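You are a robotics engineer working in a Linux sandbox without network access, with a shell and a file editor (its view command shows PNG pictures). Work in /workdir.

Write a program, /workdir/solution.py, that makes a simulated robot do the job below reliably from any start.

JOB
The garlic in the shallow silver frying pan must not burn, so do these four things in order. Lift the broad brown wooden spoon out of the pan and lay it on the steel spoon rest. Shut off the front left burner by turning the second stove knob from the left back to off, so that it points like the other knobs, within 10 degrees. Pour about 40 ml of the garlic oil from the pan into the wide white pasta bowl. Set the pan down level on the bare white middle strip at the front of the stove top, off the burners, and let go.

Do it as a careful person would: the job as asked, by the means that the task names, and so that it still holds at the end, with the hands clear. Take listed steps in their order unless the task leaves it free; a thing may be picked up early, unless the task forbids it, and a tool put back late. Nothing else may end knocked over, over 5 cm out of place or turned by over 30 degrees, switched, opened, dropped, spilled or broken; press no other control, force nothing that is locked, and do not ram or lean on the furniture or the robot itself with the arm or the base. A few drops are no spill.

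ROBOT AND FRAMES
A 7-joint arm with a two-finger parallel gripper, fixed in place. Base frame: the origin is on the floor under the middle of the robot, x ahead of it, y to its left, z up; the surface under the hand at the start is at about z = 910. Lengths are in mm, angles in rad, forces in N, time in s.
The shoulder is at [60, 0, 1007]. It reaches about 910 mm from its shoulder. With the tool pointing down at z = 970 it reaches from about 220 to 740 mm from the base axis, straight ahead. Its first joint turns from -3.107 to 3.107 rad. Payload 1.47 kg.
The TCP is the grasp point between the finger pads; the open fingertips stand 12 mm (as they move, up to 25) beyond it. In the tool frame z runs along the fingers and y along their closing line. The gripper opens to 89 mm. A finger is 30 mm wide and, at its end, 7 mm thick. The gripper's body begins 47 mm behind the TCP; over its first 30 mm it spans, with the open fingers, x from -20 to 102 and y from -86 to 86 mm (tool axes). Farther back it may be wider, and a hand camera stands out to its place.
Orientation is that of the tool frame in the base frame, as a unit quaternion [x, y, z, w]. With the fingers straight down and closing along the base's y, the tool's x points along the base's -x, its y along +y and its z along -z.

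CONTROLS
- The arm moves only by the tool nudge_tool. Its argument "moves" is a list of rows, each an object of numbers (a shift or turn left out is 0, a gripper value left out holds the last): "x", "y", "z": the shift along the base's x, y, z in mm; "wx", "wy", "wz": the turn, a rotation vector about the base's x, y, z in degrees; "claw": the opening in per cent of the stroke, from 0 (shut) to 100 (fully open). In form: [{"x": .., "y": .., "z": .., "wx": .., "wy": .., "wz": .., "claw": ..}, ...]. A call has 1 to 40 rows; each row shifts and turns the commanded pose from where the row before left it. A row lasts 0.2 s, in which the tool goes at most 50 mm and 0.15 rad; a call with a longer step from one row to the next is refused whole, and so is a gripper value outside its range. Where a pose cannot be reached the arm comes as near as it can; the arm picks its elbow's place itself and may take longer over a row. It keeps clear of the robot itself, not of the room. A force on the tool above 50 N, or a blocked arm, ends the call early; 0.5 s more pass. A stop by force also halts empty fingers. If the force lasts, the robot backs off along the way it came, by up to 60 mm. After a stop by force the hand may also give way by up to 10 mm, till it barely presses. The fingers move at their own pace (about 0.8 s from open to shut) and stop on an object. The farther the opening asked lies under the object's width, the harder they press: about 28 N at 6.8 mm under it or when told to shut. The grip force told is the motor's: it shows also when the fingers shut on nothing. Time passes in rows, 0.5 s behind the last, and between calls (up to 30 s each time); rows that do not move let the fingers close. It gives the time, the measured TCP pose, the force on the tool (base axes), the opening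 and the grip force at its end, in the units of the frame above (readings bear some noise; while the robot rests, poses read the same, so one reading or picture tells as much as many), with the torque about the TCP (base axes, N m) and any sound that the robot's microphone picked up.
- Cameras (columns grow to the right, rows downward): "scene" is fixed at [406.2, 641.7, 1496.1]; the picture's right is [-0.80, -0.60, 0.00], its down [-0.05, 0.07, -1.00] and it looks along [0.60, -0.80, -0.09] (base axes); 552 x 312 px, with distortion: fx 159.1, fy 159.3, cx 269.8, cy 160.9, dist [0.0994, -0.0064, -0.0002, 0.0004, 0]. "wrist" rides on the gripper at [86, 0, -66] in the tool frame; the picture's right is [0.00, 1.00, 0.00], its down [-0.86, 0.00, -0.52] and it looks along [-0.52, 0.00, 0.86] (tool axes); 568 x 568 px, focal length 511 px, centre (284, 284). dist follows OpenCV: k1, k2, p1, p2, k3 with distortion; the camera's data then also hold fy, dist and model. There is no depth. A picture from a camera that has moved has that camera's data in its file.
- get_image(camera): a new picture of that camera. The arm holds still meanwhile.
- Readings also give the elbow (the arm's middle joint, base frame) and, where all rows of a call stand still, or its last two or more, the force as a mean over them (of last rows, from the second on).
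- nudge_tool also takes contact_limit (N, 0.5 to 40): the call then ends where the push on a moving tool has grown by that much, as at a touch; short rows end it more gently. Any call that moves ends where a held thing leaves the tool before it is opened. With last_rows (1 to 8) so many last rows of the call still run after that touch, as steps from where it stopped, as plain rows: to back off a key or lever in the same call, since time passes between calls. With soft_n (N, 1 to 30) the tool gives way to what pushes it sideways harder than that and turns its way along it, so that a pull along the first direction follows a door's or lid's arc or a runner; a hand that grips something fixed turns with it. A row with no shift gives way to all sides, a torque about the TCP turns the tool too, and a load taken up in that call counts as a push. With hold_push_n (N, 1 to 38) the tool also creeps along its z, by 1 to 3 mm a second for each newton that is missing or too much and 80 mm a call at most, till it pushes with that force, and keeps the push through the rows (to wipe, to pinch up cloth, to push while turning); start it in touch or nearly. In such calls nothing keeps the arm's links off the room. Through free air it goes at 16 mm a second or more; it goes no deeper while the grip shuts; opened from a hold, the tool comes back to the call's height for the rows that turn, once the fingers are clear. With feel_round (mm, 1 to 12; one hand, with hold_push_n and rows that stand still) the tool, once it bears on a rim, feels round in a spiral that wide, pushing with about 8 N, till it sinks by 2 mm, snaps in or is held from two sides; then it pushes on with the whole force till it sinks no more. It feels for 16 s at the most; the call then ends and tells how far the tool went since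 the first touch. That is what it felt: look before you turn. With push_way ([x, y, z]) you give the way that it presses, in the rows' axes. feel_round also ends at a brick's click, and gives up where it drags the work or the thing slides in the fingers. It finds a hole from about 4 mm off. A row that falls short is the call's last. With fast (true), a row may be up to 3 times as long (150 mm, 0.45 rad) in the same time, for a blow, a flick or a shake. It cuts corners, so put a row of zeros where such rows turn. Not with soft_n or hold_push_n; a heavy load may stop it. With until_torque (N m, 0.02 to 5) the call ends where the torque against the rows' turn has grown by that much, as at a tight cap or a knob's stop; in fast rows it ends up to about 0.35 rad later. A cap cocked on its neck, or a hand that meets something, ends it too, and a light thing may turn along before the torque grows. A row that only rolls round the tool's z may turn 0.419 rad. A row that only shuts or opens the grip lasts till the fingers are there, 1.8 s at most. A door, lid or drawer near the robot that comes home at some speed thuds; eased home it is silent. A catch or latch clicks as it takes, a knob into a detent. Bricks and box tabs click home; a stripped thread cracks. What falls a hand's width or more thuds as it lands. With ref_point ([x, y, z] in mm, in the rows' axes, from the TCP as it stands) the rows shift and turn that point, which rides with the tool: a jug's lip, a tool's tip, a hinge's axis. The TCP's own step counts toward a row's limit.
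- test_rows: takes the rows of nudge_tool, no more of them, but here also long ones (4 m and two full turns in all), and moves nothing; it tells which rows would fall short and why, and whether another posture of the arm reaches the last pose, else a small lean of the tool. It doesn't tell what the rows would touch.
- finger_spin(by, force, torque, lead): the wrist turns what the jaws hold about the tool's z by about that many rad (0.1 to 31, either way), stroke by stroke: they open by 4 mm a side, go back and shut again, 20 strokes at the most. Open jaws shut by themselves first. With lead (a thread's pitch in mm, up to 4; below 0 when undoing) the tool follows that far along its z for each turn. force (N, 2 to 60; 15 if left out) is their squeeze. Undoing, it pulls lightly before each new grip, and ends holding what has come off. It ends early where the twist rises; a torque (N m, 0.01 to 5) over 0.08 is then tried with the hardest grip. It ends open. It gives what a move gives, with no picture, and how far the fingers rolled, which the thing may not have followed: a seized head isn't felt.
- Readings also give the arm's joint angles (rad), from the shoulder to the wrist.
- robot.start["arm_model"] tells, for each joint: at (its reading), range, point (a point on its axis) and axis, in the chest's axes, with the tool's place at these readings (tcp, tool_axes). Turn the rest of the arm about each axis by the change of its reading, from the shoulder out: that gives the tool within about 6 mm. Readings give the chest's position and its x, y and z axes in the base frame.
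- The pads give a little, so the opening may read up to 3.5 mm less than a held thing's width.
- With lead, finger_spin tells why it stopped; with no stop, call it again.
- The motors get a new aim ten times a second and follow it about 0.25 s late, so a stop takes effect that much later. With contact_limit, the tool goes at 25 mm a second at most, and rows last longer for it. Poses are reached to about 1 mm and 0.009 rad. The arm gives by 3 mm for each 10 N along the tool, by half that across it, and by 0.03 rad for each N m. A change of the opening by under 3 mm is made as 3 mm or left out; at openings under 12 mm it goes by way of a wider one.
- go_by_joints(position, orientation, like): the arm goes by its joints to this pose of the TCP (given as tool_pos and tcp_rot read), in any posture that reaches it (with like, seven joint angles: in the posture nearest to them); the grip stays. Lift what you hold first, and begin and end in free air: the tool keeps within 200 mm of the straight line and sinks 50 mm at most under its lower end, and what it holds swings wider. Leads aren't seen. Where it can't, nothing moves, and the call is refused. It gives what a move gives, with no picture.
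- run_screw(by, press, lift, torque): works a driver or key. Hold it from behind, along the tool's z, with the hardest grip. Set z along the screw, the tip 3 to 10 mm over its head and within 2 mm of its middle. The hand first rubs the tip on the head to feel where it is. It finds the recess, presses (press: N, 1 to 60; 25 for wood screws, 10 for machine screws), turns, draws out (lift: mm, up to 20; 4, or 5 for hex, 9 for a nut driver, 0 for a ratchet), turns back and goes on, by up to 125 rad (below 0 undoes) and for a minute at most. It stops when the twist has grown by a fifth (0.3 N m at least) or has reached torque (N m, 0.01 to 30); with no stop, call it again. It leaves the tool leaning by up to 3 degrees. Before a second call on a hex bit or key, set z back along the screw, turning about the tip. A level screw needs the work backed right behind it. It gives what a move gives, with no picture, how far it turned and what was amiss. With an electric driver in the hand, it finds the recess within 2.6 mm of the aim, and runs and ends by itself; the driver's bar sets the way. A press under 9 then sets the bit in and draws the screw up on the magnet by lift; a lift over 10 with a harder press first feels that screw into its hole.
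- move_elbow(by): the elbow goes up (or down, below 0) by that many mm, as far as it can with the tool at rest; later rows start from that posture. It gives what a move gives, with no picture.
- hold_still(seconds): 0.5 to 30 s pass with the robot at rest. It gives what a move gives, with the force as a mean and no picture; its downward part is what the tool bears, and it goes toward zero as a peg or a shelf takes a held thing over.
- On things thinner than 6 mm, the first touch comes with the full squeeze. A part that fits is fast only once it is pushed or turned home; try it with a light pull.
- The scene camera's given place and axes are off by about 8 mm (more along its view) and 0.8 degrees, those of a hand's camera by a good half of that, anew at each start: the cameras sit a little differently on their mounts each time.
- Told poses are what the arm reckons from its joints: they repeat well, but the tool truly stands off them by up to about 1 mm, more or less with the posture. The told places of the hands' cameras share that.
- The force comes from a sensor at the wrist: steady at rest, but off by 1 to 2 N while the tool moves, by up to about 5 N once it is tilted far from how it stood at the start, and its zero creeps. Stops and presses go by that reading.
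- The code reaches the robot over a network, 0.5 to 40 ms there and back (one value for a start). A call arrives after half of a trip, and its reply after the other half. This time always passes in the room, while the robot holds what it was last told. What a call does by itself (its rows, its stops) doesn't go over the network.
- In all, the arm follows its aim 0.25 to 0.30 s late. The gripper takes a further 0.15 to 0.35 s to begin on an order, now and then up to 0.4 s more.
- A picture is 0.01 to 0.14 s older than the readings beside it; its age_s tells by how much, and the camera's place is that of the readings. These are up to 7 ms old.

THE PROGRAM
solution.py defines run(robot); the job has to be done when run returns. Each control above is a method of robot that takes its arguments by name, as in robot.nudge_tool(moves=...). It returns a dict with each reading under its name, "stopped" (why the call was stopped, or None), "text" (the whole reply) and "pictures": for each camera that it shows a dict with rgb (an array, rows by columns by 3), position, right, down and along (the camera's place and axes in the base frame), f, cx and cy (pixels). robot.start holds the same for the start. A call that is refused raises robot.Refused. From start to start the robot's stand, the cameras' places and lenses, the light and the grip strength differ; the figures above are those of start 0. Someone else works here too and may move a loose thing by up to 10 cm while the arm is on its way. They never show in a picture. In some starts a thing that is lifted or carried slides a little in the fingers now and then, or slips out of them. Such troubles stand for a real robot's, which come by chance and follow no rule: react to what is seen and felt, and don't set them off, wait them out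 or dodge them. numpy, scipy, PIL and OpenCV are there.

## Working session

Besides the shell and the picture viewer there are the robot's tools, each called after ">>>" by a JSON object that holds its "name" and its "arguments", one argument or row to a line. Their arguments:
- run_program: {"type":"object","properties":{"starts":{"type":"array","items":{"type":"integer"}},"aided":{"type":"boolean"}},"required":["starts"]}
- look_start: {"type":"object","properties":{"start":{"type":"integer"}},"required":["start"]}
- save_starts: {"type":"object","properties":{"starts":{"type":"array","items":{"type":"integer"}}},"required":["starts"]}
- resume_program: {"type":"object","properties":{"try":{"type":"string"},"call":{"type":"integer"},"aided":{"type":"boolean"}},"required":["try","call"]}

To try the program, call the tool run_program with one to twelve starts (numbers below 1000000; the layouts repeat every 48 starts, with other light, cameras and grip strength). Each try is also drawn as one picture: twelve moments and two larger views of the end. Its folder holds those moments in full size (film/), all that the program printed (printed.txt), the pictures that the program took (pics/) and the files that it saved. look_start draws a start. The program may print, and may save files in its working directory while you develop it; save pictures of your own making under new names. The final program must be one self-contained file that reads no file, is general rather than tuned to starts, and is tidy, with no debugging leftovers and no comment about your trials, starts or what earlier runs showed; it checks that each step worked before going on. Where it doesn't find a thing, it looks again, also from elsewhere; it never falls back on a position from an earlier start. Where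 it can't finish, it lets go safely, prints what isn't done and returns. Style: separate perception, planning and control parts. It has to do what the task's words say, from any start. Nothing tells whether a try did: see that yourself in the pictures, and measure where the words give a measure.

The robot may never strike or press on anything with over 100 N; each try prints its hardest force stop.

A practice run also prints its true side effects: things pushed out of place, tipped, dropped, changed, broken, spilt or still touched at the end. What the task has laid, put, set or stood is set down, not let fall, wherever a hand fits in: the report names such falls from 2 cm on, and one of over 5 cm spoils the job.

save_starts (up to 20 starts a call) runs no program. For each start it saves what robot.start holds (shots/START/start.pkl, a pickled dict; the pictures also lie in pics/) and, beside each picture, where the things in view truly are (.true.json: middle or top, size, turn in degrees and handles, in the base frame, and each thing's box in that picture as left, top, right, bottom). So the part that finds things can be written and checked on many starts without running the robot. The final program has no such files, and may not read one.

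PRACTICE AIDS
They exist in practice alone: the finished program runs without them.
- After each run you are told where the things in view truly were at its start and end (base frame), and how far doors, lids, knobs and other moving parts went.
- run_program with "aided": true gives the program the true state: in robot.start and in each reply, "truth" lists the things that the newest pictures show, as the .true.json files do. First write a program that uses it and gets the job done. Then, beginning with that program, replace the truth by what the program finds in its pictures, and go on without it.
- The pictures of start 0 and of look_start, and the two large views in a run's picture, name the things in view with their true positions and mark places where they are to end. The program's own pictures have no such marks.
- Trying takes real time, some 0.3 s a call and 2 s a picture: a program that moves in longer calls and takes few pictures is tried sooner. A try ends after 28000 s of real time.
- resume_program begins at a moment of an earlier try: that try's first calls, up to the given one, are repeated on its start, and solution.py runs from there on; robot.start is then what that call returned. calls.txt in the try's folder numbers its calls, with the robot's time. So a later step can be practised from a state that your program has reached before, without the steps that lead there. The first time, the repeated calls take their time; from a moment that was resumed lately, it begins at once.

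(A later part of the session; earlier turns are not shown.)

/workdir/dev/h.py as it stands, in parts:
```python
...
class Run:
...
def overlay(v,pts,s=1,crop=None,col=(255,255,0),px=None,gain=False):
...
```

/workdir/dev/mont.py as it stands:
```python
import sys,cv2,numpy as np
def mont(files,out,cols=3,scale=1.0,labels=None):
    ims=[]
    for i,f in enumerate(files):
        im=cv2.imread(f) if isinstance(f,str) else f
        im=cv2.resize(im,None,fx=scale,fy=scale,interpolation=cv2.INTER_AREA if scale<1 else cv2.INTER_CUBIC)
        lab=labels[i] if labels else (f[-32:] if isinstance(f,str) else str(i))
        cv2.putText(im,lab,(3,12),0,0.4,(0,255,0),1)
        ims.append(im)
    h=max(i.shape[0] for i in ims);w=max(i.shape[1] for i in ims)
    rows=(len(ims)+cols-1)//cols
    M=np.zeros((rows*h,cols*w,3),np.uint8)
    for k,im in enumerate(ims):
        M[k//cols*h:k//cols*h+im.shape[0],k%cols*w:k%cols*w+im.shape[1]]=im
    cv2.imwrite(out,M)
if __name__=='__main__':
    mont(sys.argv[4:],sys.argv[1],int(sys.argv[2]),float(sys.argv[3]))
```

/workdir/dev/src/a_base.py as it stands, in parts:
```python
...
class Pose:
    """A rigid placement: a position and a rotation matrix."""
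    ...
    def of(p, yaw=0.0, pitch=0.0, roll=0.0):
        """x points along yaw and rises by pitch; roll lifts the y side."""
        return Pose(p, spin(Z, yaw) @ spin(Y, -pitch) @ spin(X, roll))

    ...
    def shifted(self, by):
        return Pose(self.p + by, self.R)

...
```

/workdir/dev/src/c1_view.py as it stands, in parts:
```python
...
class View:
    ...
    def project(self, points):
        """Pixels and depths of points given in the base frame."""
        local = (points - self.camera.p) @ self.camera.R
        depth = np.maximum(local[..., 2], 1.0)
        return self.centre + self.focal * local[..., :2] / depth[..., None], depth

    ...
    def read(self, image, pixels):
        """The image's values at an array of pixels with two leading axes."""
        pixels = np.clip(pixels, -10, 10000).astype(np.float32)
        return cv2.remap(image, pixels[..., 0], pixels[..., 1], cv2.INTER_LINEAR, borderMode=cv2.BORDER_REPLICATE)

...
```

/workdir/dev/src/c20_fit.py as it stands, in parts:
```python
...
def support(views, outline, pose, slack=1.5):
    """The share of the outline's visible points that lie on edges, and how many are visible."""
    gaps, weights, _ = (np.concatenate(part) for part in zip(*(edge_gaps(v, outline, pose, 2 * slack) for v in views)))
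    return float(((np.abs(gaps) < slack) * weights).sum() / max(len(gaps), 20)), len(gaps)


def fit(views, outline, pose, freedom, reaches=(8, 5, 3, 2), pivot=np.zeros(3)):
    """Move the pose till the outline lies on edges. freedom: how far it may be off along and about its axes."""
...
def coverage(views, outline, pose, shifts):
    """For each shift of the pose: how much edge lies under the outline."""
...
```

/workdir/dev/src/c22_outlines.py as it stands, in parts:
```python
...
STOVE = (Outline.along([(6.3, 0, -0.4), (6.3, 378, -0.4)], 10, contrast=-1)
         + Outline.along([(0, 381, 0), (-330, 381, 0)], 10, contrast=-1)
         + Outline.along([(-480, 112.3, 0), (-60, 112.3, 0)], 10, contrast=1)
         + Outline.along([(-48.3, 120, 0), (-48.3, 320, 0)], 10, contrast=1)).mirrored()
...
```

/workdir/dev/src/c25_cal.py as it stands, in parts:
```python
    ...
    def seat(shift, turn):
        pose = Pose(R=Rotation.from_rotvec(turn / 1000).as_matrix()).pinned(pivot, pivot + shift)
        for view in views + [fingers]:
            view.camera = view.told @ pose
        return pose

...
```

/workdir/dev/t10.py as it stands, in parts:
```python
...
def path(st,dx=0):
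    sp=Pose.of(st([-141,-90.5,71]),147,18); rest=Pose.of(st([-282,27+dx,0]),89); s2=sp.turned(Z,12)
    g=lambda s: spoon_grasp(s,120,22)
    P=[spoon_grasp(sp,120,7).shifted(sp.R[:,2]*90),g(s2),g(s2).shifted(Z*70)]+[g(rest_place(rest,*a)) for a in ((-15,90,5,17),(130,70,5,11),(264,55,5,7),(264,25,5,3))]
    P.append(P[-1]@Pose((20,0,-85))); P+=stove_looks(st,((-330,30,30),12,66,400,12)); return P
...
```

```bash
cd /workdir/dev/src; cat f_job.py; cat ../tail_log.py ../build.py ../h.py ../rec.py
```

```text
# ======================================================================== the job

def required(result, complaint):
    if result is None or result is False:
        raise Trouble(complaint)
    return result


class Work:
    """Something done with the arm and its camera."""

    def __init__(self, arm, lookout):
        self.arm, self.lookout, self.stove = arm, lookout, lookout.stove


class SpoonWork(Work):
    """Takes the spoon by the end of its handle and slides it in low over the rest, under any pot's handle."""

    held = None

    def lay_on_rest(self):
        looks = REST_LOOKS + SURVEY_LOOKS
        spoon = self.lookout.find("spoon", find_spoon, looks, "look")
        rest = self.lookout.find("spoon rest", find_rest, looks, "look")
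        if not lies_on_rest(spoon, rest):
            self.pick_up(spoon, self.lookout.find("pan", find_pan, looks, "look"))
            rest = self.bring_over(rest)
            spoon = self.put_down(over_rest(rest, 264, 32, 3), 15)
            view = self.lookout.visit(stove_looks(self.stove, REST_LOOKS[:1]))
            spoon = required(spoon_near(view, spoon), "the spoon is not where it was laid")
            required(bool(lies_on_rest(spoon, rest)), "the spoon is not on its rest")
        return "the spoon lies on its rest"

    def pick_up(self, spoon, pan):
        arm = self.arm
        required(bool(abs(wrapped(spoon.yaw - self.stove.yaw)) < 110), "the spoon's handle points out of reach")
        arm.jump(spoon_grasp(spoon, -190), "spoon")
        arm.move(spoon_grasp(spoon, -83), width=32)
        spoon = required(spoon_still_at(self.lookout.see(), spoon), "the spoon has been moved")
        depth = min(22.0, spoon(SPOON_GRIP_AT)[2] - self.stove.p[2] - 2)
        arm.move(spoon_grasp(spoon, -7))
        clear = swung_clear(spoon, pan)
        if clear is not spoon:
            arm.feel(spoon_grasp(spoon, 7), 3)
            arm.move(arm.pose.turned(Z, wrapped(clear.yaw - spoon.yaw), spoon.p), speed=50)
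        arm.feel(spoon_grasp(clear, depth), 4)
        arm.jaws(0)
        self.held = arm.pose.inverse() @ clear
        required(self.holding(), "the fingers missed the spoon")
        self.carry(upright(clear).shifted(70 * Z), speed=90)

    def holding(self):
        return self.held is not None and 12 < self.arm.width < 28

    def carry(self, *path, **manner):
        """Move the spoon along a path, then see how it sits in the hand. Gives that view."""
        arm = self.arm
        arm.move(*path, hold=arm.pose.inverse() @ upright(arm.pose @ self.held), **manner)
        required(self.holding(), "the spoon has slipped out")
        view = self.lookout.see()
        self.held = arm.pose.inverse() @ spoon_in_hand(view, arm.pose @ self.held)
        return view

    def bring_over(self, rest):
        """Bring the spoon over the rest, which may have been moved meanwhile. Gives where the rest is."""
        for _ in range(3):
            way = [over_rest(rest, *stop) for stop in ((-15, 90, 17), (40, 84, 14), (130, 70, 11), (264, 55, 7))]
            self.carry(way[0], speed=140, turn_rate=30)
            if rest_still_at(self.carry(*way[1:], speed=140, turn_rate=25), rest) is not None:
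                return rest
            self.carry(*way[2::-1], way[0].shifted(120 * Z), speed=140, turn_rate=25)
            self.lookout.forget()
            former, rest = rest, self.lookout.find("spoon rest", find_rest, REST_LOOKS, None)
            self.carry(over_rest(rest, -15, 210, 17), speed=140, turn_rate=30)
            if former.gap_to(rest)[0] < 8:
                self.carry(*way, speed=140, turn_rate=25)
                return rest
        raise Trouble("the spoon rest does not stay in its place")

    def put_down(self, above, reach):
        """Lower the spoon from this pose till it touches, let go and back off. Gives where it should lie."""
        arm = self.arm
        arm.move(above, hold=arm.pose.inverse() @ upright(arm.pose @ self.held), speed=60)
        required(self.holding(), "the spoon has slipped out")
        if not arm.feel(arm.pose.shifted(-reach * Z), 2.5):
            arm.feel(arm.pose.shifted(-8 * Z), 2.5)
        spoon, self.held = arm.pose @ self.held, None
        self.withdraw()
        return spoon

    def withdraw(self):
        arm = self.arm
        arm.jaws(max(42, arm.width))
        back = arm.pose @ Pose((20, 0, -85))
        arm.move(back, speed=120, slack=np.inf)
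        arm.move(back.shifted(60 * Z + 40 * self.stove.R[:, 0]), width=JAW_STROKE, slack=np.inf)

    def recover(self):
        """Free the hand: a spoon that is still held goes down on what is under it."""
        if self.holding():
            spoon = upright(self.arm.pose @ self.held)
            self.put_down(Pose.of(spoon.p, spoon.yaw), spoon.p[2] - self.stove.p[2])
        elif self.arm.pose.p[2] < self.stove.p[2] + 220:
            self.withdraw()
        self.held = None


class KnobWork(Work):
    """Turns the knob clockwise against its stop."""

    def shut_off(self):
        place = self.lookout.find("second knob", find_second_knob, KNOB_LOOKS, "knob")
        views = self.lookout.visit([look_pose(place, self.stove.yaw, 14, 232, self.stove.yaw + 90)])
        knob = required(find_knob(views, self.stove, place), "the knob does not show")
        if abs(knob_angle(knob)) > 6:
            self.arm.move(knob_grasp(knob, 55), width=27)
            knob = required(find_knob(views + [self.lookout.see()], self.stove, knob.p), "the knob does not show")
            self.turn(knob)
            knob = required(find_knob([self.lookout.see()], self.stove, knob.p), "the knob does not show")
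        self.recover()
        required(bool(abs(knob_angle(knob)) <= 6), "the knob is not at off")
        return f"the knob points {knob_angle(knob):.0f} degrees from off"

    def turn(self, knob):
        arm, grasp, out = self.arm, knob_grasp(knob), knob.R[:, 2]
        arm.move(knob_grasp(knob, 24))
        arm.feel(grasp, 5)
        required(bool(arm.pose.gap_to(grasp)[0] < 6), "the fingers do not get round the knob")
        arm.jaws(0)
        required(5 < arm.width < 15, "the fingers missed the knob's bar")
        arm.attempt([arm.pose.turned(out, -knob_angle(knob) - 6)], turn_rate=30, until_torque=0.4)
        arm.jaws(32)
        arm.move(arm.pose.shifted(90 * out))

    def recover(self):
        """Open, back off from the panel and rise over the stove top."""
        arm, out = self.arm, self.stove.R[:, 0]
        ahead, _, height = self.stove.inverse()(arm.pose.p)
        if ahead < 100 and height < 0:
            arm.jaws(max(32, arm.width))
            arm.move(arm.pose.shifted((120 - ahead) * out), slack=np.inf)
        if height < 150:
            arm.move(arm.pose.shifted((185 - height) * Z + 20 * out), width=JAW_STROKE, slack=np.inf)


class PanWork(Work):
    """Holds the pan in a hook grip, pours in portions, looking into the bowl between them, and sets it down."""

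    GENTLY = dict(speed=70, turn_rate=12, ramp=0.7)
    held = origin = bowl = steepest = None
    slid = 0.0

    def pour(self):
        self.pick_up()
        poured = self.gauge()
        for _ in range(6):
            if poured > WANTED_ML - 4:
                return f"the bowl holds about {poured:.0f} ml"
            self.tip(next_tilt(self.steepest, poured))
            poured = self.gauge()
        raise Trouble(f"the bowl holds only about {poured:.0f} ml")

    def set_on_strip(self):
        self.pick_up()
        self.put_down(strip_spot(self.stove))
        pan = self.lookout.find("pan", lambda views, stove: pan_near(views, strip_spot(stove)), STRIP_LOOKS, None)
        required(bool(stands_on_strip(pan, self.stove)), "the pan does not stand level between the grates")
        return "the pan stands on the strip"

    def pick_up(self):
        if self.holding():
            return
        arm, lookout = self.arm, self.lookout
        self.bowl = lookout.find("bowl", find_bowl, PAN_LOOKS, "pan")
        pan = lookout.find("pan", functools.partial(find_pan, bowl=self.bowl), PAN_LOOKS, "pan")
        lookout.forget()
        arm.jump(pan_entry(pan, 130).shifted(30 * Z), "pan")
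        arm.jaws(53)
        views = [lookout.see()]
        required(pan_still_at(views, pan), "the pan has been moved")
        arm.move(pan_entry(pan, 50), speed=80)
        pan = required(pan_still_at(views + [lookout.see()], pan), "the pan has been moved")
        required(not arm.feel(pan_entry(pan), 5), "the fingers do not pass the pan's handle")
        arm.move(pan_grasp(pan), turn_rate=15)
        arm.jaws(0)
        self.held, self.origin, self.slid = arm.pose.inverse() @ pan, pan, 0.0
        required(self.holding(), "the fingers missed the pan's handle")
        way = way_down(self.stove, pan)[::-1]
        self.carry(*way[:2], speed=15, turn_rate=6)
        self.carry(*way[2:], **self.GENTLY)

    def holding(self):
        return self.held is not None and 20 < self.arm.width < 75

    def carry(self, *path, **manner):
        """Move the pan along a path, then see how it sits in the hand. Gives that view."""
        arm = self.arm
        if path:
            arm.move(*path, hold=self.held, **manner)
        required(self.holding(), "the pan has slipped out")
        view = self.lookout.see()
        pan, self.slid = pan_in_hand(view, pan_seated(arm.pose, arm.width), self.slid)
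        self.held = arm.pose.inverse() @ pan
        return view

    def gauge(self):
        """Hold the pan level beside the bowl, which may have been moved, and read how much oil is in the bowl."""
        for aside in (0, 0, 20, 40):
            place = gauge_pose(self.stove, self.bowl).shifted(-aside * self.stove.R[:, 1])
            view = self.carry(place, **self.GENTLY)
            bowl = find_bowl([view], self.stove)
            if bowl is not None and bowl.gap_to(self.bowl)[0] < 20:
                return oil_in_bowl(view, (bowl, self.bowl))
            self.bowl = bowl or self.bowl
        raise Trouble("the bowl does not show")

    def tip(self, tilt):
        """Tilt the pan over the bowl, let the oil run, and bring the pan back. It goes back at once if it slides."""
        arm, way = self.arm, way_to_pour(self.stove, self.bowl)
        self.carry(*way, **self.GENTLY)
        self.carry(pour_pose(self.stove, self.bowl, tilt - 4), speed=30, turn_rate=6)
        width = arm.width
        arm.move(pour_pose(self.stove, self.bowl, tilt), hold=self.held, speed=30, turn_rate=5)
        for _ in range(5):
            if arm.width > width + 0.8:
                break
            arm.wait(0.5)
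        self.carry()
        self.steepest = max(self.steepest or 0.0, (arm.pose @ self.held).pitch)
        self.carry(way[-1], speed=70, turn_rate=15)
        self.carry(*way[-2::-1], **self.GENTLY)

    def put_down(self, spot):
        """Lower the pan till the stove bears it, let go and back off."""
        arm, way = self.arm, way_down(self.stove, spot)
        self.carry(*way[:2], **self.GENTLY)
        self.carry(*way[2:-1], speed=25, turn_rate=6)
        hanging = arm.force[2]
        self.carry(way[-1], speed=25, turn_rate=6)
        touched = arm.feel(spot.shifted(-8 * Z) @ self.held.inverse(), 3)
        required(touched or bool(arm.force[2] > hanging + 3), "the pan finds nothing to stand on")
        self.release(Pose.of((arm.pose @ self.held).p, spot.yaw))

    def release(self, pan):
        arm, width = self.arm, self.arm.width
        self.held = None
        for more in (3.5, 7, 12):
            arm.jaws(width + more)
        arm.move(pan_entry(pan), width=max(55, arm.width), speed=20, turn_rate=12, slack=np.inf)
        self.withdraw()

    def withdraw(self):
        arm = self.arm
        arm.move(arm.pose @ Pose(-75 * Z), speed=60, slack=np.inf)
        arm.move(arm.pose.shifted(220 * Z), width=JAW_STROKE, slack=np.inf)

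    def recover(self):
        """Bring a held pan level and clear of the grates; take an empty hand away from the handle."""
        if self.holding():
            pan = self.arm.pose @ self.held
            if pan.pitch > 10:
                self.carry(*way_to_pour(self.stove, self.bowl)[::-1], **self.GENTLY)
            elif pan.p[2] < self.stove.p[2] + 55:
                self.carry(*way_down(self.stove, Pose.of(pan.p * [1, 1, 0] + self.stove.p * Z, pan.yaw))[-2::-1],
                           speed=25, turn_rate=6)
        elif self.arm.pose.p[2] < self.stove.p[2] + 200:
            self.held = None
            self.arm.jaws(60)
            self.withdraw()

    def give_up(self):
        """Put a pan that is still held back where it was taken from."""
        if self.holding():
            self.put_down(self.origin)


def persist(work, step, tries=3, until=np.inf):
    """Try a step till it has worked, the tries are used up or the time has come. Tells whether it worked."""
    for _ in range(tries):
        try:
            print("Done:", step())
            return True
        except Trouble as trouble:
            print("Trouble:", trouble)
            with contextlib.suppress(Trouble):
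                work.recover()
        finally:
            work.lookout.forget()
        if work.arm.time > until:
            break
    return False


def run(robot):
    arm = Arm(robot)
    lookout = Lookout(robot, arm)
    laid = shut = poured = placed = False
    try:
        lookout.survey()
        spoon, knob, pan = (kind(arm, lookout) for kind in (SpoonWork, KnobWork, PanWork))
        laid = persist(spoon, spoon.lay_on_rest, until=BURNER_FIRST_AFTER)
        shut = persist(knob, knob.shut_off)
        laid = laid or persist(spoon, spoon.lay_on_rest, tries=2)
        poured = laid and persist(pan, pan.pour, tries=4)
        placed = laid and persist(pan, pan.set_on_strip)
        pan.give_up()
    except Trouble as trouble:
        print("Trouble:", trouble)
    for done, step in ((laid, "laying the spoon on its rest"), (shut, "shutting off the burner"),
                       (poured, "pouring the oil"), (placed, "setting the pan on the strip")):
        if not done:
            print("Not done:", step)
import pickle,sys
_rec=[]; _log=[]; _last={}
def _L(*a): _log.append('%.1f '%_last.get('t',0)+' '.join(str(x) for x in a))
_note=Arm.note
def note(s,r):
    _last.update(r); st=_note(s,r); _last.setdefault('Q',[]).append(r['joint angles'])
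    if st: _L('STOP',st[:70],np.round(s.force,1))
    if r.get('sound') or 'hear' in r.get('text','') or 'sound' in r.get('text',''): _L('SOUND',[l for l in r['text'].splitlines() if 'sound' in l or 'hear' in l])
    return st
Arm.note=note
_see=Lookout.see
def see(s):
    v=_see(s); f=sys._getframe(1); tag=f.f_code.co_name+'<'+f.f_back.f_code.co_name
    _rec.append(dict(tag=tag,pic=v.picture,tool=(v.tool.p,v.tool.R),w=v.jaw_width,t=s.arm.time,seat=(s.seat.p,s.seat.R),truth=_last.get('truth',[]))); return v
Lookout.see=see
_conf=confirmed
def confirmed(views,outline,pose,least):
    r=_conf(views,outline,pose,least); sh,n=support(views,outline,pose); name=[k for k,v in globals().items() if v is outline][0]
    _L('#%d'%(len(_rec)-1),sys._getframe(1).f_code.co_name,name,'%.2f/%.2f'%(sh,least),n,'OK' if r else 'NO',np.round(pose.p,1),'%.1f %.1f %.1f'%(pose.yaw,pose.pitch,pose.lean),'w',_last['gripper_width'],'fz',_last['ft_force'][2]); return r
def _wrap(n):
    f=globals()[n]
    def g(*a,**k):
        r=f(*a,**k); _L(n,np.round(r,1),[x for x in a if isinstance(x,float)]); return r
    globals()[n]=g
for n in ('oil_in_bowl','next_tilt','brightest_bearing'): _wrap(n)
_sih=spoon_in_hand
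def spoon_in_hand(v,e):
    r=_sih(v,e)
    if r is not e: _L('SPOON SLID',np.round(e.inverse()(r(SPOON_TIP))-SPOON_TIP))
    return r
_run=run
def run(robot):
    orig=robot.go_by_joints
    class RB:
        Refused=robot.Refused; start=robot.start
        def __getattr__(s,n): return getattr(robot,n)
        def go_by_joints(s,**k):
            try: return orig(**k)
            except robot.Refused as e: _L('REFUSED',str(e)[:100]); raise
    try: _run(RB())
    finally:
        Q=np.array(_last['Q']); _L('joints',Q.min(0).round(1),Q.max(0).round(1))
        pickle.dump(_rec,open('rec.pkl','wb')); open('log.txt','w').write('\n'.join(_log)+'\n')
import glob,sys
s=''.join(open(f).read().rstrip('\n')+'\n\n\n' for f in sorted(glob.glob('/workdir/dev/src/*.py'))).rstrip('\n')+'\n'
for t in sys.argv[1:]: s+='\n\n'+open(f'/workdir/dev/tail_{t}.py').read()
open('/workdir/solution.py','w').write(s); compile(s,'s','exec'); print(len(s.splitlines()),'lines')
import sys,glob,pickle,time,os; sys.path.insert(0,'/workdir/dev')
from mont import mont
for f in sorted(glob.glob('/workdir/dev/src/*.py')): exec(compile(open(f).read(),f,'exec'))
np.set_printoptions(precision=1,suppress=True,linewidth=200)
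class Run:
    def __init__(s,name,recal=False):
        s.name=name; s.dir=glob.glob(f'/workdir/runs/{name}*')[0]; s.rec=pickle.load(open(s.dir+'/rec.pkl','rb')); s.v=[]
        if recal or not os.path.exists(s.dir+'/seat.pkl'):
            seat=camera_seat([View(r['pic'],Pose(*r['tool']),r['w'],Pose()) for r in s.rec if r['tag'][:4] in('scan','surv')]); pickle.dump((seat.p,seat.R),open(s.dir+'/seat.pkl','wb'))
        s.seat=Pose(*pickle.load(open(s.dir+'/seat.pkl','rb'))); known={}
        for r in s.rec:
            v=View(r['pic'],Pose(*r['tool']),r['w'],s.seat); v.tag=r['tag']; v.r=r; known.update({t['name']:t for t in r.get('truth',[])}); v.T=dict(known); s.v.append(v)
    def get(s,*tags): return [v for v in s.v if any(v.tag.startswith(t) for t in tags)]
def t_stove(v): return Pose.of(np.array(v.T['stove middle strip']['top'])+[0,128,0],90)
def t_pan(v):
    t=v.T['frying pan']; c=np.array(t['centre']); h=np.array(t['handles'][0])-c
    return Pose.of(c,t['yaw'],0 if t['tilt']==0 else np.degrees(np.arcsin(h[2]/np.linalg.norm(h)))-10.9).pinned(np.array([101.5,0,44]),c)
def t_spoon(v):
    t=v.T['wooden spoon']; return Pose.of(t['centre'],t['yaw'],t['tilt'])@Pose((0,-4.5,0))
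def t_rest(v):
    t=v.T['spoon rest']; return Pose.of(np.array(t['centre'])*[1,1,0]+Z*914+heading(t['yaw']+180)*122,t['yaw']+180)
def t_bowl(v): return Pose(np.array(v.T['pasta bowl']['centre'])*[1,1,0]+Z*934)
def overlay(v,pts,s=1,crop=None,col=(255,255,0),px=None,gain=False):
    im=v.rgb[...,::-1]
    if gain: im=(255*np.sqrt(im/255)).astype(np.uint8)
    im=cv2.resize(im,None,fx=s,fy=s,interpolation=cv2.INTER_CUBIC)
    for P,c in ([(v.project(p)[0],col) for p in pts]+list(px or [])):
        for p in (P+0.5)*s:
            if np.abs(p).max()<5000: cv2.circle(im,(int(p[0]),int(p[1])),1 if s>1 else 0,c,-1)
    if crop: im=im[crop[1]*s:crop[3]*s,crop[0]*s:crop[2]*s]
    return im
OLD=['044_start5','045_start2','045_start3','045_start7','045_start8','045_start9','045_start1']; NEW=[f'046_start{n}' for n in range(12,17)]
import pickle,glob,cv2,numpy as np,sys
sys.path.insert(0,'/workdir/dev')
from mont import mont
def load(run): return pickle.load(open(glob.glob(f'/workdir/runs/{run}*/rec.pkl')[0],'rb'))
if __name__=='__main__':
    R=load(sys.argv[1]); a,b=int(sys.argv[2]),int(sys.argv[3])
    mont([r['pic']['rgb'][...,::-1].copy() for r in R[a:b]],'/tmp/m.png',int(sys.argv[4]),float(sys.argv[5]),[f"{a+i} {r['tag']} t={r['t']}" for i,r in enumerate(R[a:b])])
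```

```bash
cd /workdir; cat runs/048_start101/log.txt | head -30; python3 dev/rec.py 048_start101 0 8 4 0.7; ls runs/048_start101
```

```text
0.0 brightest_bearing -88.0 []
5.6 #1 find_stove STOVE 0.33/0.20 151 OK [ 287.8 -221.3  914. ] 89.0 0.0 0.0 w 89.0 fz -0.1
18.1 #6 refine_stove STOVE 0.33/0.30 790 OK [ 283.3 -269.1  914. ] 90.1 0.0 0.0 w 89.0 fz -0.1
18.1 #6 find_spoon SPOON 0.69/0.30 720 OK [ 372.9 -444.9  983.1] 147.4 17.7 17.8 w 89.0 fz -0.1
18.1 #6 find_rest REST 0.50/0.35 239 OK [ 258.  -583.1  914. ] 88.6 0.0 0.0 w 89.0 fz -0.1
18.1 #6 find_pan PAN 0.79/0.30 764 OK [ 499.  -472.9  933.6] 152.2 0.0 0.0 w 89.0 fz -0.1
24.1 #7 spoon_still_at SPOON 0.79/0.40 158 OK [ 372.3 -446.8  983.4] 147.7 17.8 17.9 w 32.0 fz -0.2
40.8 #10 rest_still_at REST 0.05/0.28 56 NO [ 257.5 -582.8  914. ] 88.2 0.0 0.0 w 21.8 fz -0.5
44.9 SPOON SLID [ -5.  -2. -50.]
48.5 #13 find_rest REST 0.78/0.35 114 OK [ 252.8 -584.5  914. ] 89.5 0.0 0.0 w 21.8 fz -0.7
58.8 STOP stopped in row 4: the force on the tool changed by as much as was aske [ 0.1 -0.5  0.7]
64.9 #16 spoon_near SPOON 0.68/0.40 164 OK [ 243.6 -673.6  950.3] 95.4 2.6 7.4 w 89.0 fz -0.1
70.8 #18 find_knob KNOB 0.44/0.40 64 OK [ 485.7 -272.4  846. ] 0.1 13.4 90.0 w 89.0 fz -0.1
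72.9 #19 find_knob KNOB 0.28/0.40 128 NO [ 485.2 -276.4  844.9] 0.1 12.1 90.0 w 26.2 fz -0.1
81.6 #21 find_knob KNOB 0.37/0.40 64 NO [ 485.6 -272.3  846.4] 0.1 12.3 90.0 w 89.0 fz -0.2
88.9 #23 find_knob KNOB 0.37/0.40 64 NO [ 485.8 -272.3  845.9] 0.1 11.7 90.0 w 89.0 fz -0.4
96.5 #26 find_bowl BOWL 0.62/0.30 118 OK [  58.1 -462.7  934. ] 0.0 0.0 0.0 w 89.0 fz -0.3
96.5 #26 find_pan PAN 0.57/0.30 452 OK [ 493.7 -485.7  916.5] -109.3 0.0 0.0 w 89.0 fz -0.3
100.2 STOP the arm was blocked (hand on something outside); the commanded pose is [ 1.8  0.  -0.2]
101.6 #27 pan_still_at PAN_FROM_THE_SIDE 0.15/0.40 191 NO [ 494.4 -485.4  916.5] -109.4 0.0 0.0 w 52.8 fz -0.2
114.9 #30 find_bowl BOWL 0.64/0.30 121 OK [  53.6 -463.   934. ] 0.0 0.0 0.0 w 89.0 fz -0.1
114.9 #30 find_pan PAN 0.55/0.30 509 OK [ 366.5 -515.9  913.3] 152.2 0.0 0.0 w 89.0 fz -0.1
118.7 #31 pan_still_at PAN_FROM_THE_SIDE 0.35/0.40 217 NO [ 366.8 -514.9  913.3] 152.5 0.0 0.0 w 52.8 fz -0.2
129.7 #34 find_bowl BOWL 0.63/0.30 119 OK [  53.6 -463.4  934. ] 0.0 0.0 0.0 w 89.0 fz 0.0
129.7 #34 find_pan PAN 0.57/0.30 500 OK [ 366.7 -516.7  913.5] 152.1 0.0 0.0 w 89.0 fz 0.0
133.5 #35 pan_still_at PAN_FROM_THE_SIDE 0.40/0.40 216 OK [ 367.3 -515.7  913.7] 152.4 0.0 0.0 w 52.8 fz -0.2
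135.8 #36 pan_still_at PAN_FROM_THE_SIDE 0.40/0.40 422 OK [ 367.  -516.8  913.3] 152.2 0.0 0.0 w 52.8 fz -0.1
138.9 STOP stopped in row 13: the force on the tool changed by as much as was ask [ 0.2 -0.8 -0.1]
150.2 #39 find_bowl BOWL 0.67/0.30 122 OK [  52.1 -466.8  934. ] 0.0 0.0 0.0 w 89.0 fz -0.2
150.2 #39 find_pan PAN 0.54/0.30 494 OK [ 366.6 -516.1  913.4] 152.9 0.0 0.0 w 89.0 fz -0.2
calls.txt
film
film.png
log.txt
pics
printed.txt
rec.pkl
solution.py
```

View /tmp/m.png

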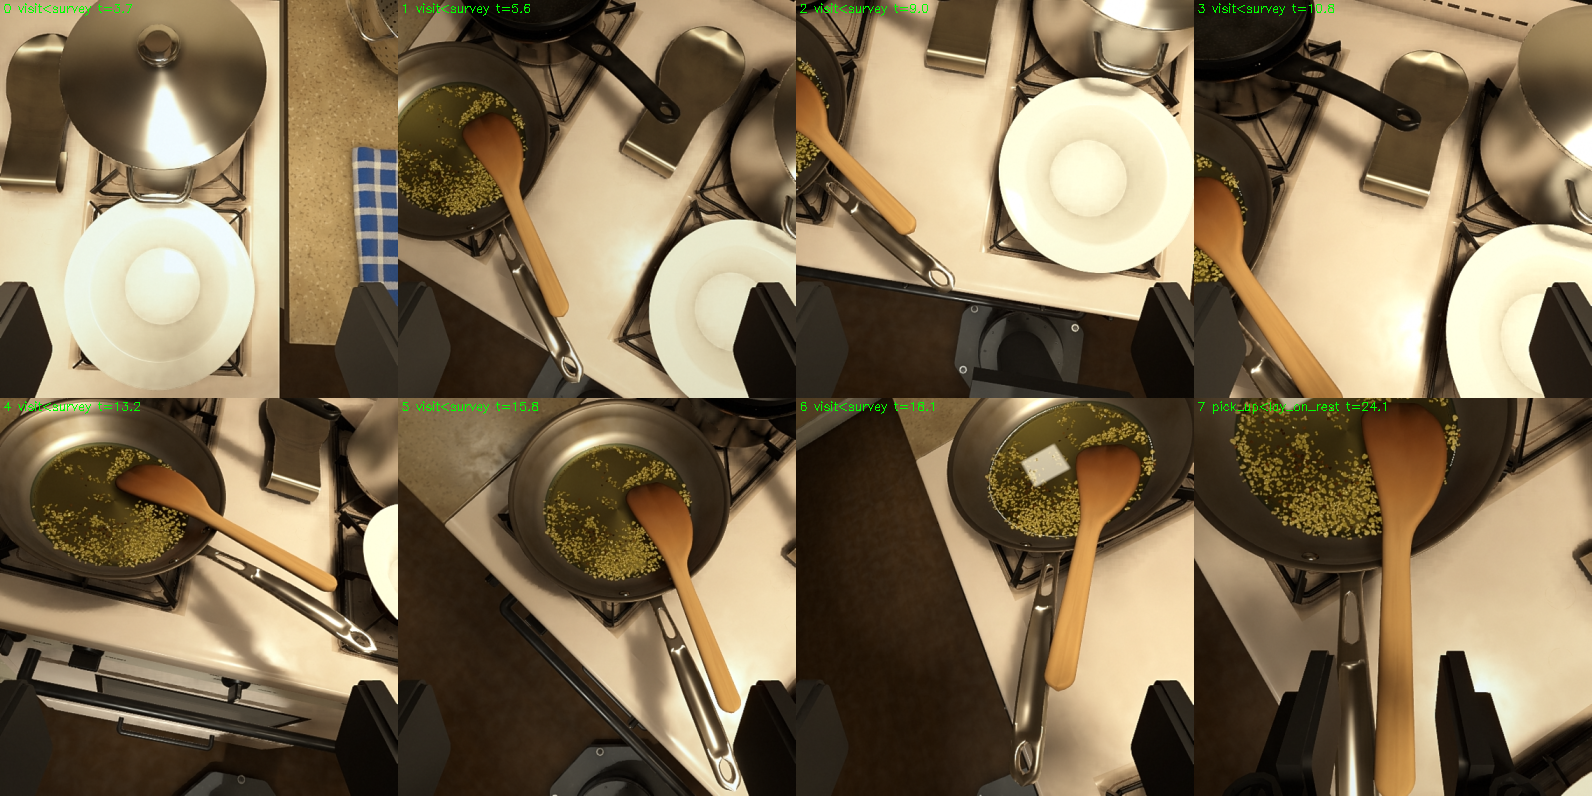

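```bash
cd /workdir/dev; python3 - <<'E'
import re
s=open('h.py').read()
s=s.replace("""        if recal or not os.path.exists(s.dir+'/seat.pkl'):""","""        if 'seat' in s.rec[-1] and not recal: pickle.dump(s.rec[-1]['seat'],open(s.dir+'/seat.pkl','wb'))
        if recal or not os.path.exists(s.dir+'/seat.pkl'):""").replace("if r['tag'][:4] in('scan','surv')","if r['tag'][:4] in('scan','surv') or r['tag'].endswith('survey')")
open('h.py','w').write(s)
E
cat > t37.py <<'E'
from h import *
r=Run('048_start101'); print(r.seat.p,Rotation.from_matrix(r.seat.R).as_rotvec(degrees=True))
V=r.v[:7]
true=Pose.of((281,-307,914),90)
for dy in range(-20,100,6):
    p=fit(V,STOVE,true.shifted([0,dy,0]),(4,4,0,0,0,1),(10,7,5,3,2))
    print(dy,p.p,round(p.yaw,1),'%.2f %d'%support(V,STOVE,p),'%.2f %d'%support(V[:2],STOVE,p),coverage(V,STOVE,p,np.zeros((1,3))),coverage(V[:2],STOVE,p,np.zeros((1,3))))
mont([overlay(v,[true(STOVE.points)]) for v in V],'/tmp/m.png',4,0.8)
E
python3 t37.py
```

```text
[ 1.7 -1.2  4.6] [ 0.1 -0.3 -0.4]
-20 [ 283.7 -328.7  914. ] 90.0 0.29 871 0.29 275 [52.8] [23.1]
-14 [ 283.5 -322.5  914. ] 90.0 0.30 858 0.27 258 [56.8] [22.2]
-8 [ 282.4 -309.2  914. ] 90.2 0.35 852 0.31 247 [80.2] [23.5]
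-2 [ 282.  -302.9  914. ] 90.3 0.58 844 0.46 241 [144.4] [33.4]
4 [ 282.  -302.9  914. ] 90.3 0.58 844 0.47 241 [144.4] [33.4]
10 [ 282.  -302.9  914. ] 90.3 0.58 844 0.47 241 [144.4] [33.4]
16 [ 281.9 -292.2  914. ] 90.3 0.34 831 0.30 230 [64.7] [19.9]
22 [ 281.9 -287.3  914. ] 90.3 0.33 819 0.29 225 [62.8] [20.2]
28 [ 281.8 -276.1  914. ] 90.3 0.35 806 0.27 213 [71.9] [19.3]
34 [ 281.9 -275.9  914. ] 90.3 0.35 806 0.28 213 [72.2] [19.4]
40 [ 283.1 -269.1  914. ] 90.1 0.33 790 0.32 193 [64.1] [20.1]
46 [ 282.6 -260.6  914. ] 90.2 0.30 777 0.30 186 [59.4] [18.9]
52 [ 282.2 -251.3  914. ] 90.2 0.34 766 0.33 176 [50.7] [16.4]
58 [ 282.6 -251.2  914. ] 90.2 0.34 766 0.32 176 [51.] [16.7]
64 [ 282.6 -240.8  914. ] 90.1 0.34 752 0.34 164 [54.9] [17.7]
70 [ 283.  -240.6  914. ] 90.1 0.34 751 0.32 164 [55.2] [18.]
76 [ 282.2 -233.7  914. ] 90.2 0.33 743 0.34 158 [57.6] [17.4]
82 [ 281.9 -227.   914. ] 90.2 0.32 736 0.31 155 [63.7] [17.2]
88 [ 283.8 -216.   914. ] 89.9 0.32 727 0.33 149 [63.8] [17.9]
94 [ 283.8 -215.8  914. ] 89.9 0.33 728 0.33 149 [64.1] [17.9]
```

View /tmp/m.png

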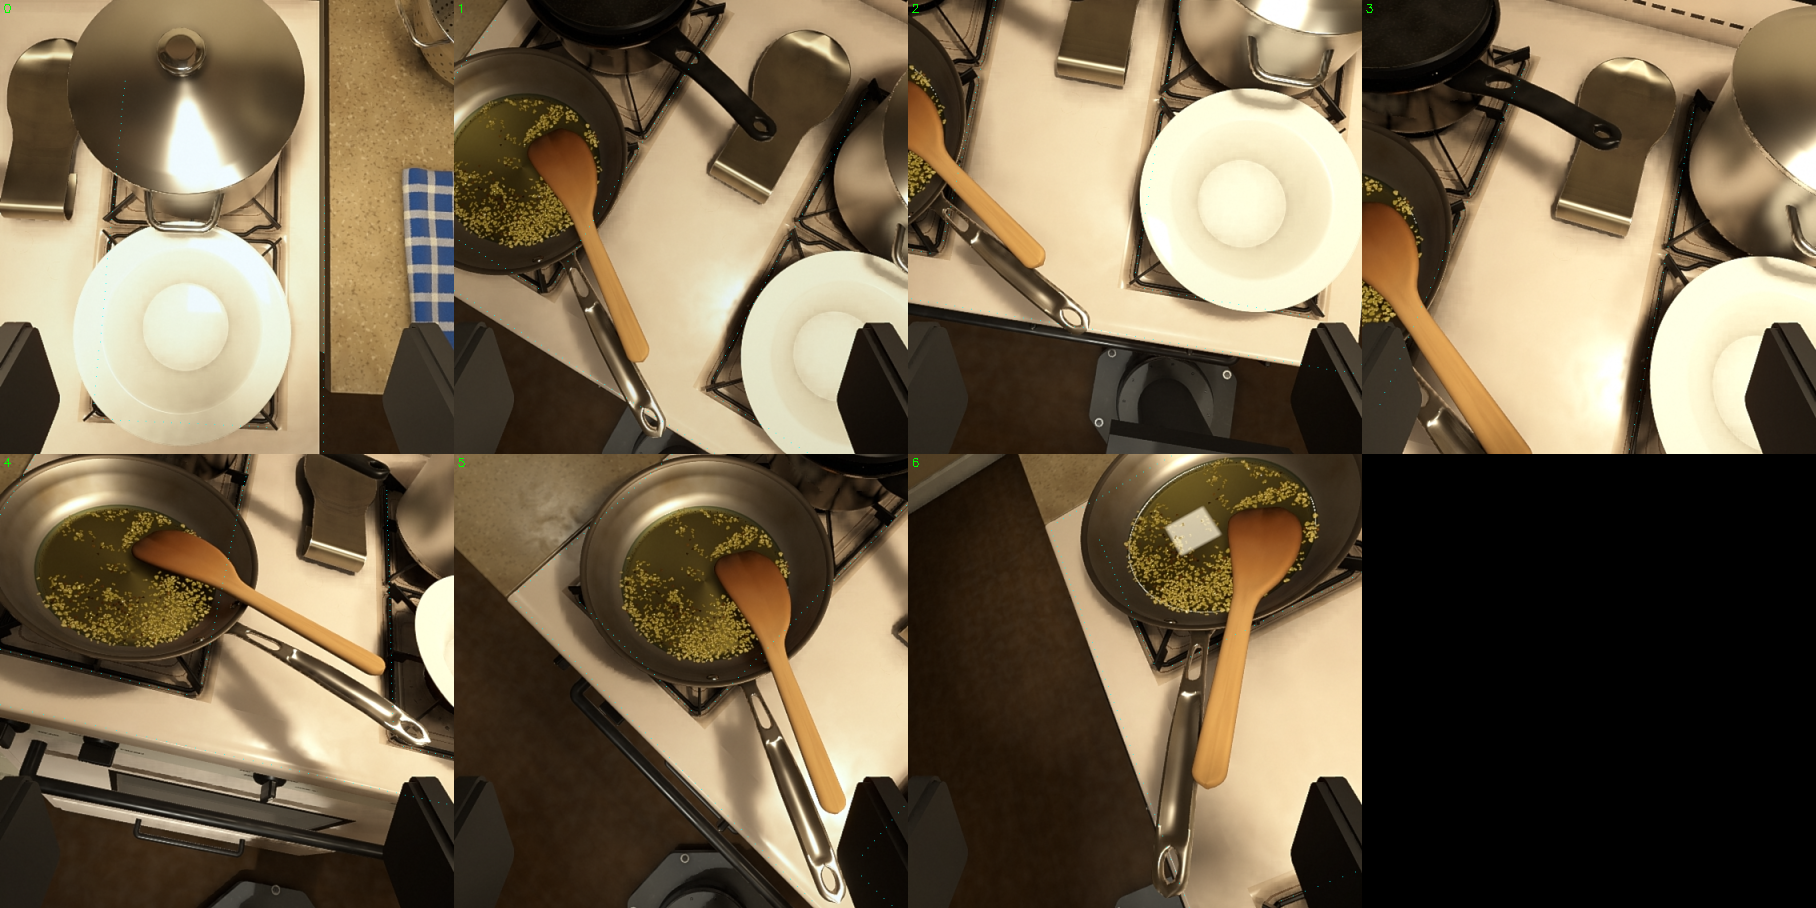

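```bash
cd /workdir/dev; cat > t37.py <<'E'
from h import *
r=Run('048_start101')
V=r.v[:7]
true=Pose.of((281,-307,914),90); p=Pose.of((282,-302.9,914),90.3)
ims=[overlay(V[2],[p(STOVE.points)],3,(0,340,280,480),px=[(V[2].project(true(STOVE.points))[0],(0,0,255))]),
 overlay(V[2],[p(STOVE.points)],3,(280,340,560,480),px=[(V[2].project(true(STOVE.points))[0],(0,0,255))]),
 overlay(V[4],[p(STOVE.points)],3,(0,280,280,420),px=[(V[4].project(true(STOVE.points))[0],(0,0,255))]),
 overlay(V[5],[p(STOVE.points)],3,(40,140,320,280),px=[(V[5].project(true(STOVE.points))[0],(0,0,255))])]
mont(ims,'/tmp/m.png',2,1)
E
python3 t37.py; cat t20.py | head -60
```

```text
from h import *
def err(p,t):
    if p is None: return 'None %s'%(LOG[-1:],)
    s,r=t.step_to(p); return '%s %.1f/%.1f %.2f'%(s@t.R,*(r@t.R)[1:],LOG[-1][0])
def tm(f,*a):
    t=time.process_time(); r=f(*a); T.append('%.1f'%(time.process_time()-t)); return r
for n in (sys.argv[1:] or NEW+OLD[:6]):
    R=Run(n); T=[]; S=R.get('scan','survey'); v=S[-1]; st=t_stove(v)
    raw=[View(w.picture,w.tool,89,Pose()) for w in S[:2]]
    s0=tm(find_stove,raw); print(n,'stove0',err(s0,st),end=' ')
    s1=tm(refine_stove,S,s0 or st); print('stove',err(s1,st),end=' ')
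    print('  rest',err(tm(find_rest,S[2:],s1),t_rest(v)),' pan',err(tm(find_pan,S[2:],934),t_pan(v)),' spoon',err(tm(find_spoon,S[2:],s1),t_spoon(v)))
    V=R.get('pan0','pan1')+[w for w in R.v if w.tag=='bowl']
    print('  pan2',err(tm(find_pan,V,934),t_pan(V[0])),' bowl',err(tm(find_bowl,V,Pose(s1(BOWL_BURNER))),t_bowl(v)),' bowl0',err(tm(find_bowl,R.get('bowl0'),Pose(s1(BOWL_BURNER))),t_bowl(v)))
    K=tm(find_knobs,R.get('knobs'),s1); print('  knobs',[st.inverse()(k)[1:].round().tolist() for k in K],LOG[-1],end=' ')
    k=tm(find_knob,R.get('knob1'),s1,K[1] if len(K)>1 else st([0,-204,-76])); print(err(k,knob_frame(st,st([0,-204,-76]),90)),round(knob_angle(k),1),end=' ')
    k=tm(find_knob,R.get('knob3'),s1,k.p); print(k and round(knob_angle(k),1),'%.2f'%LOG[-1][0],*T)
```

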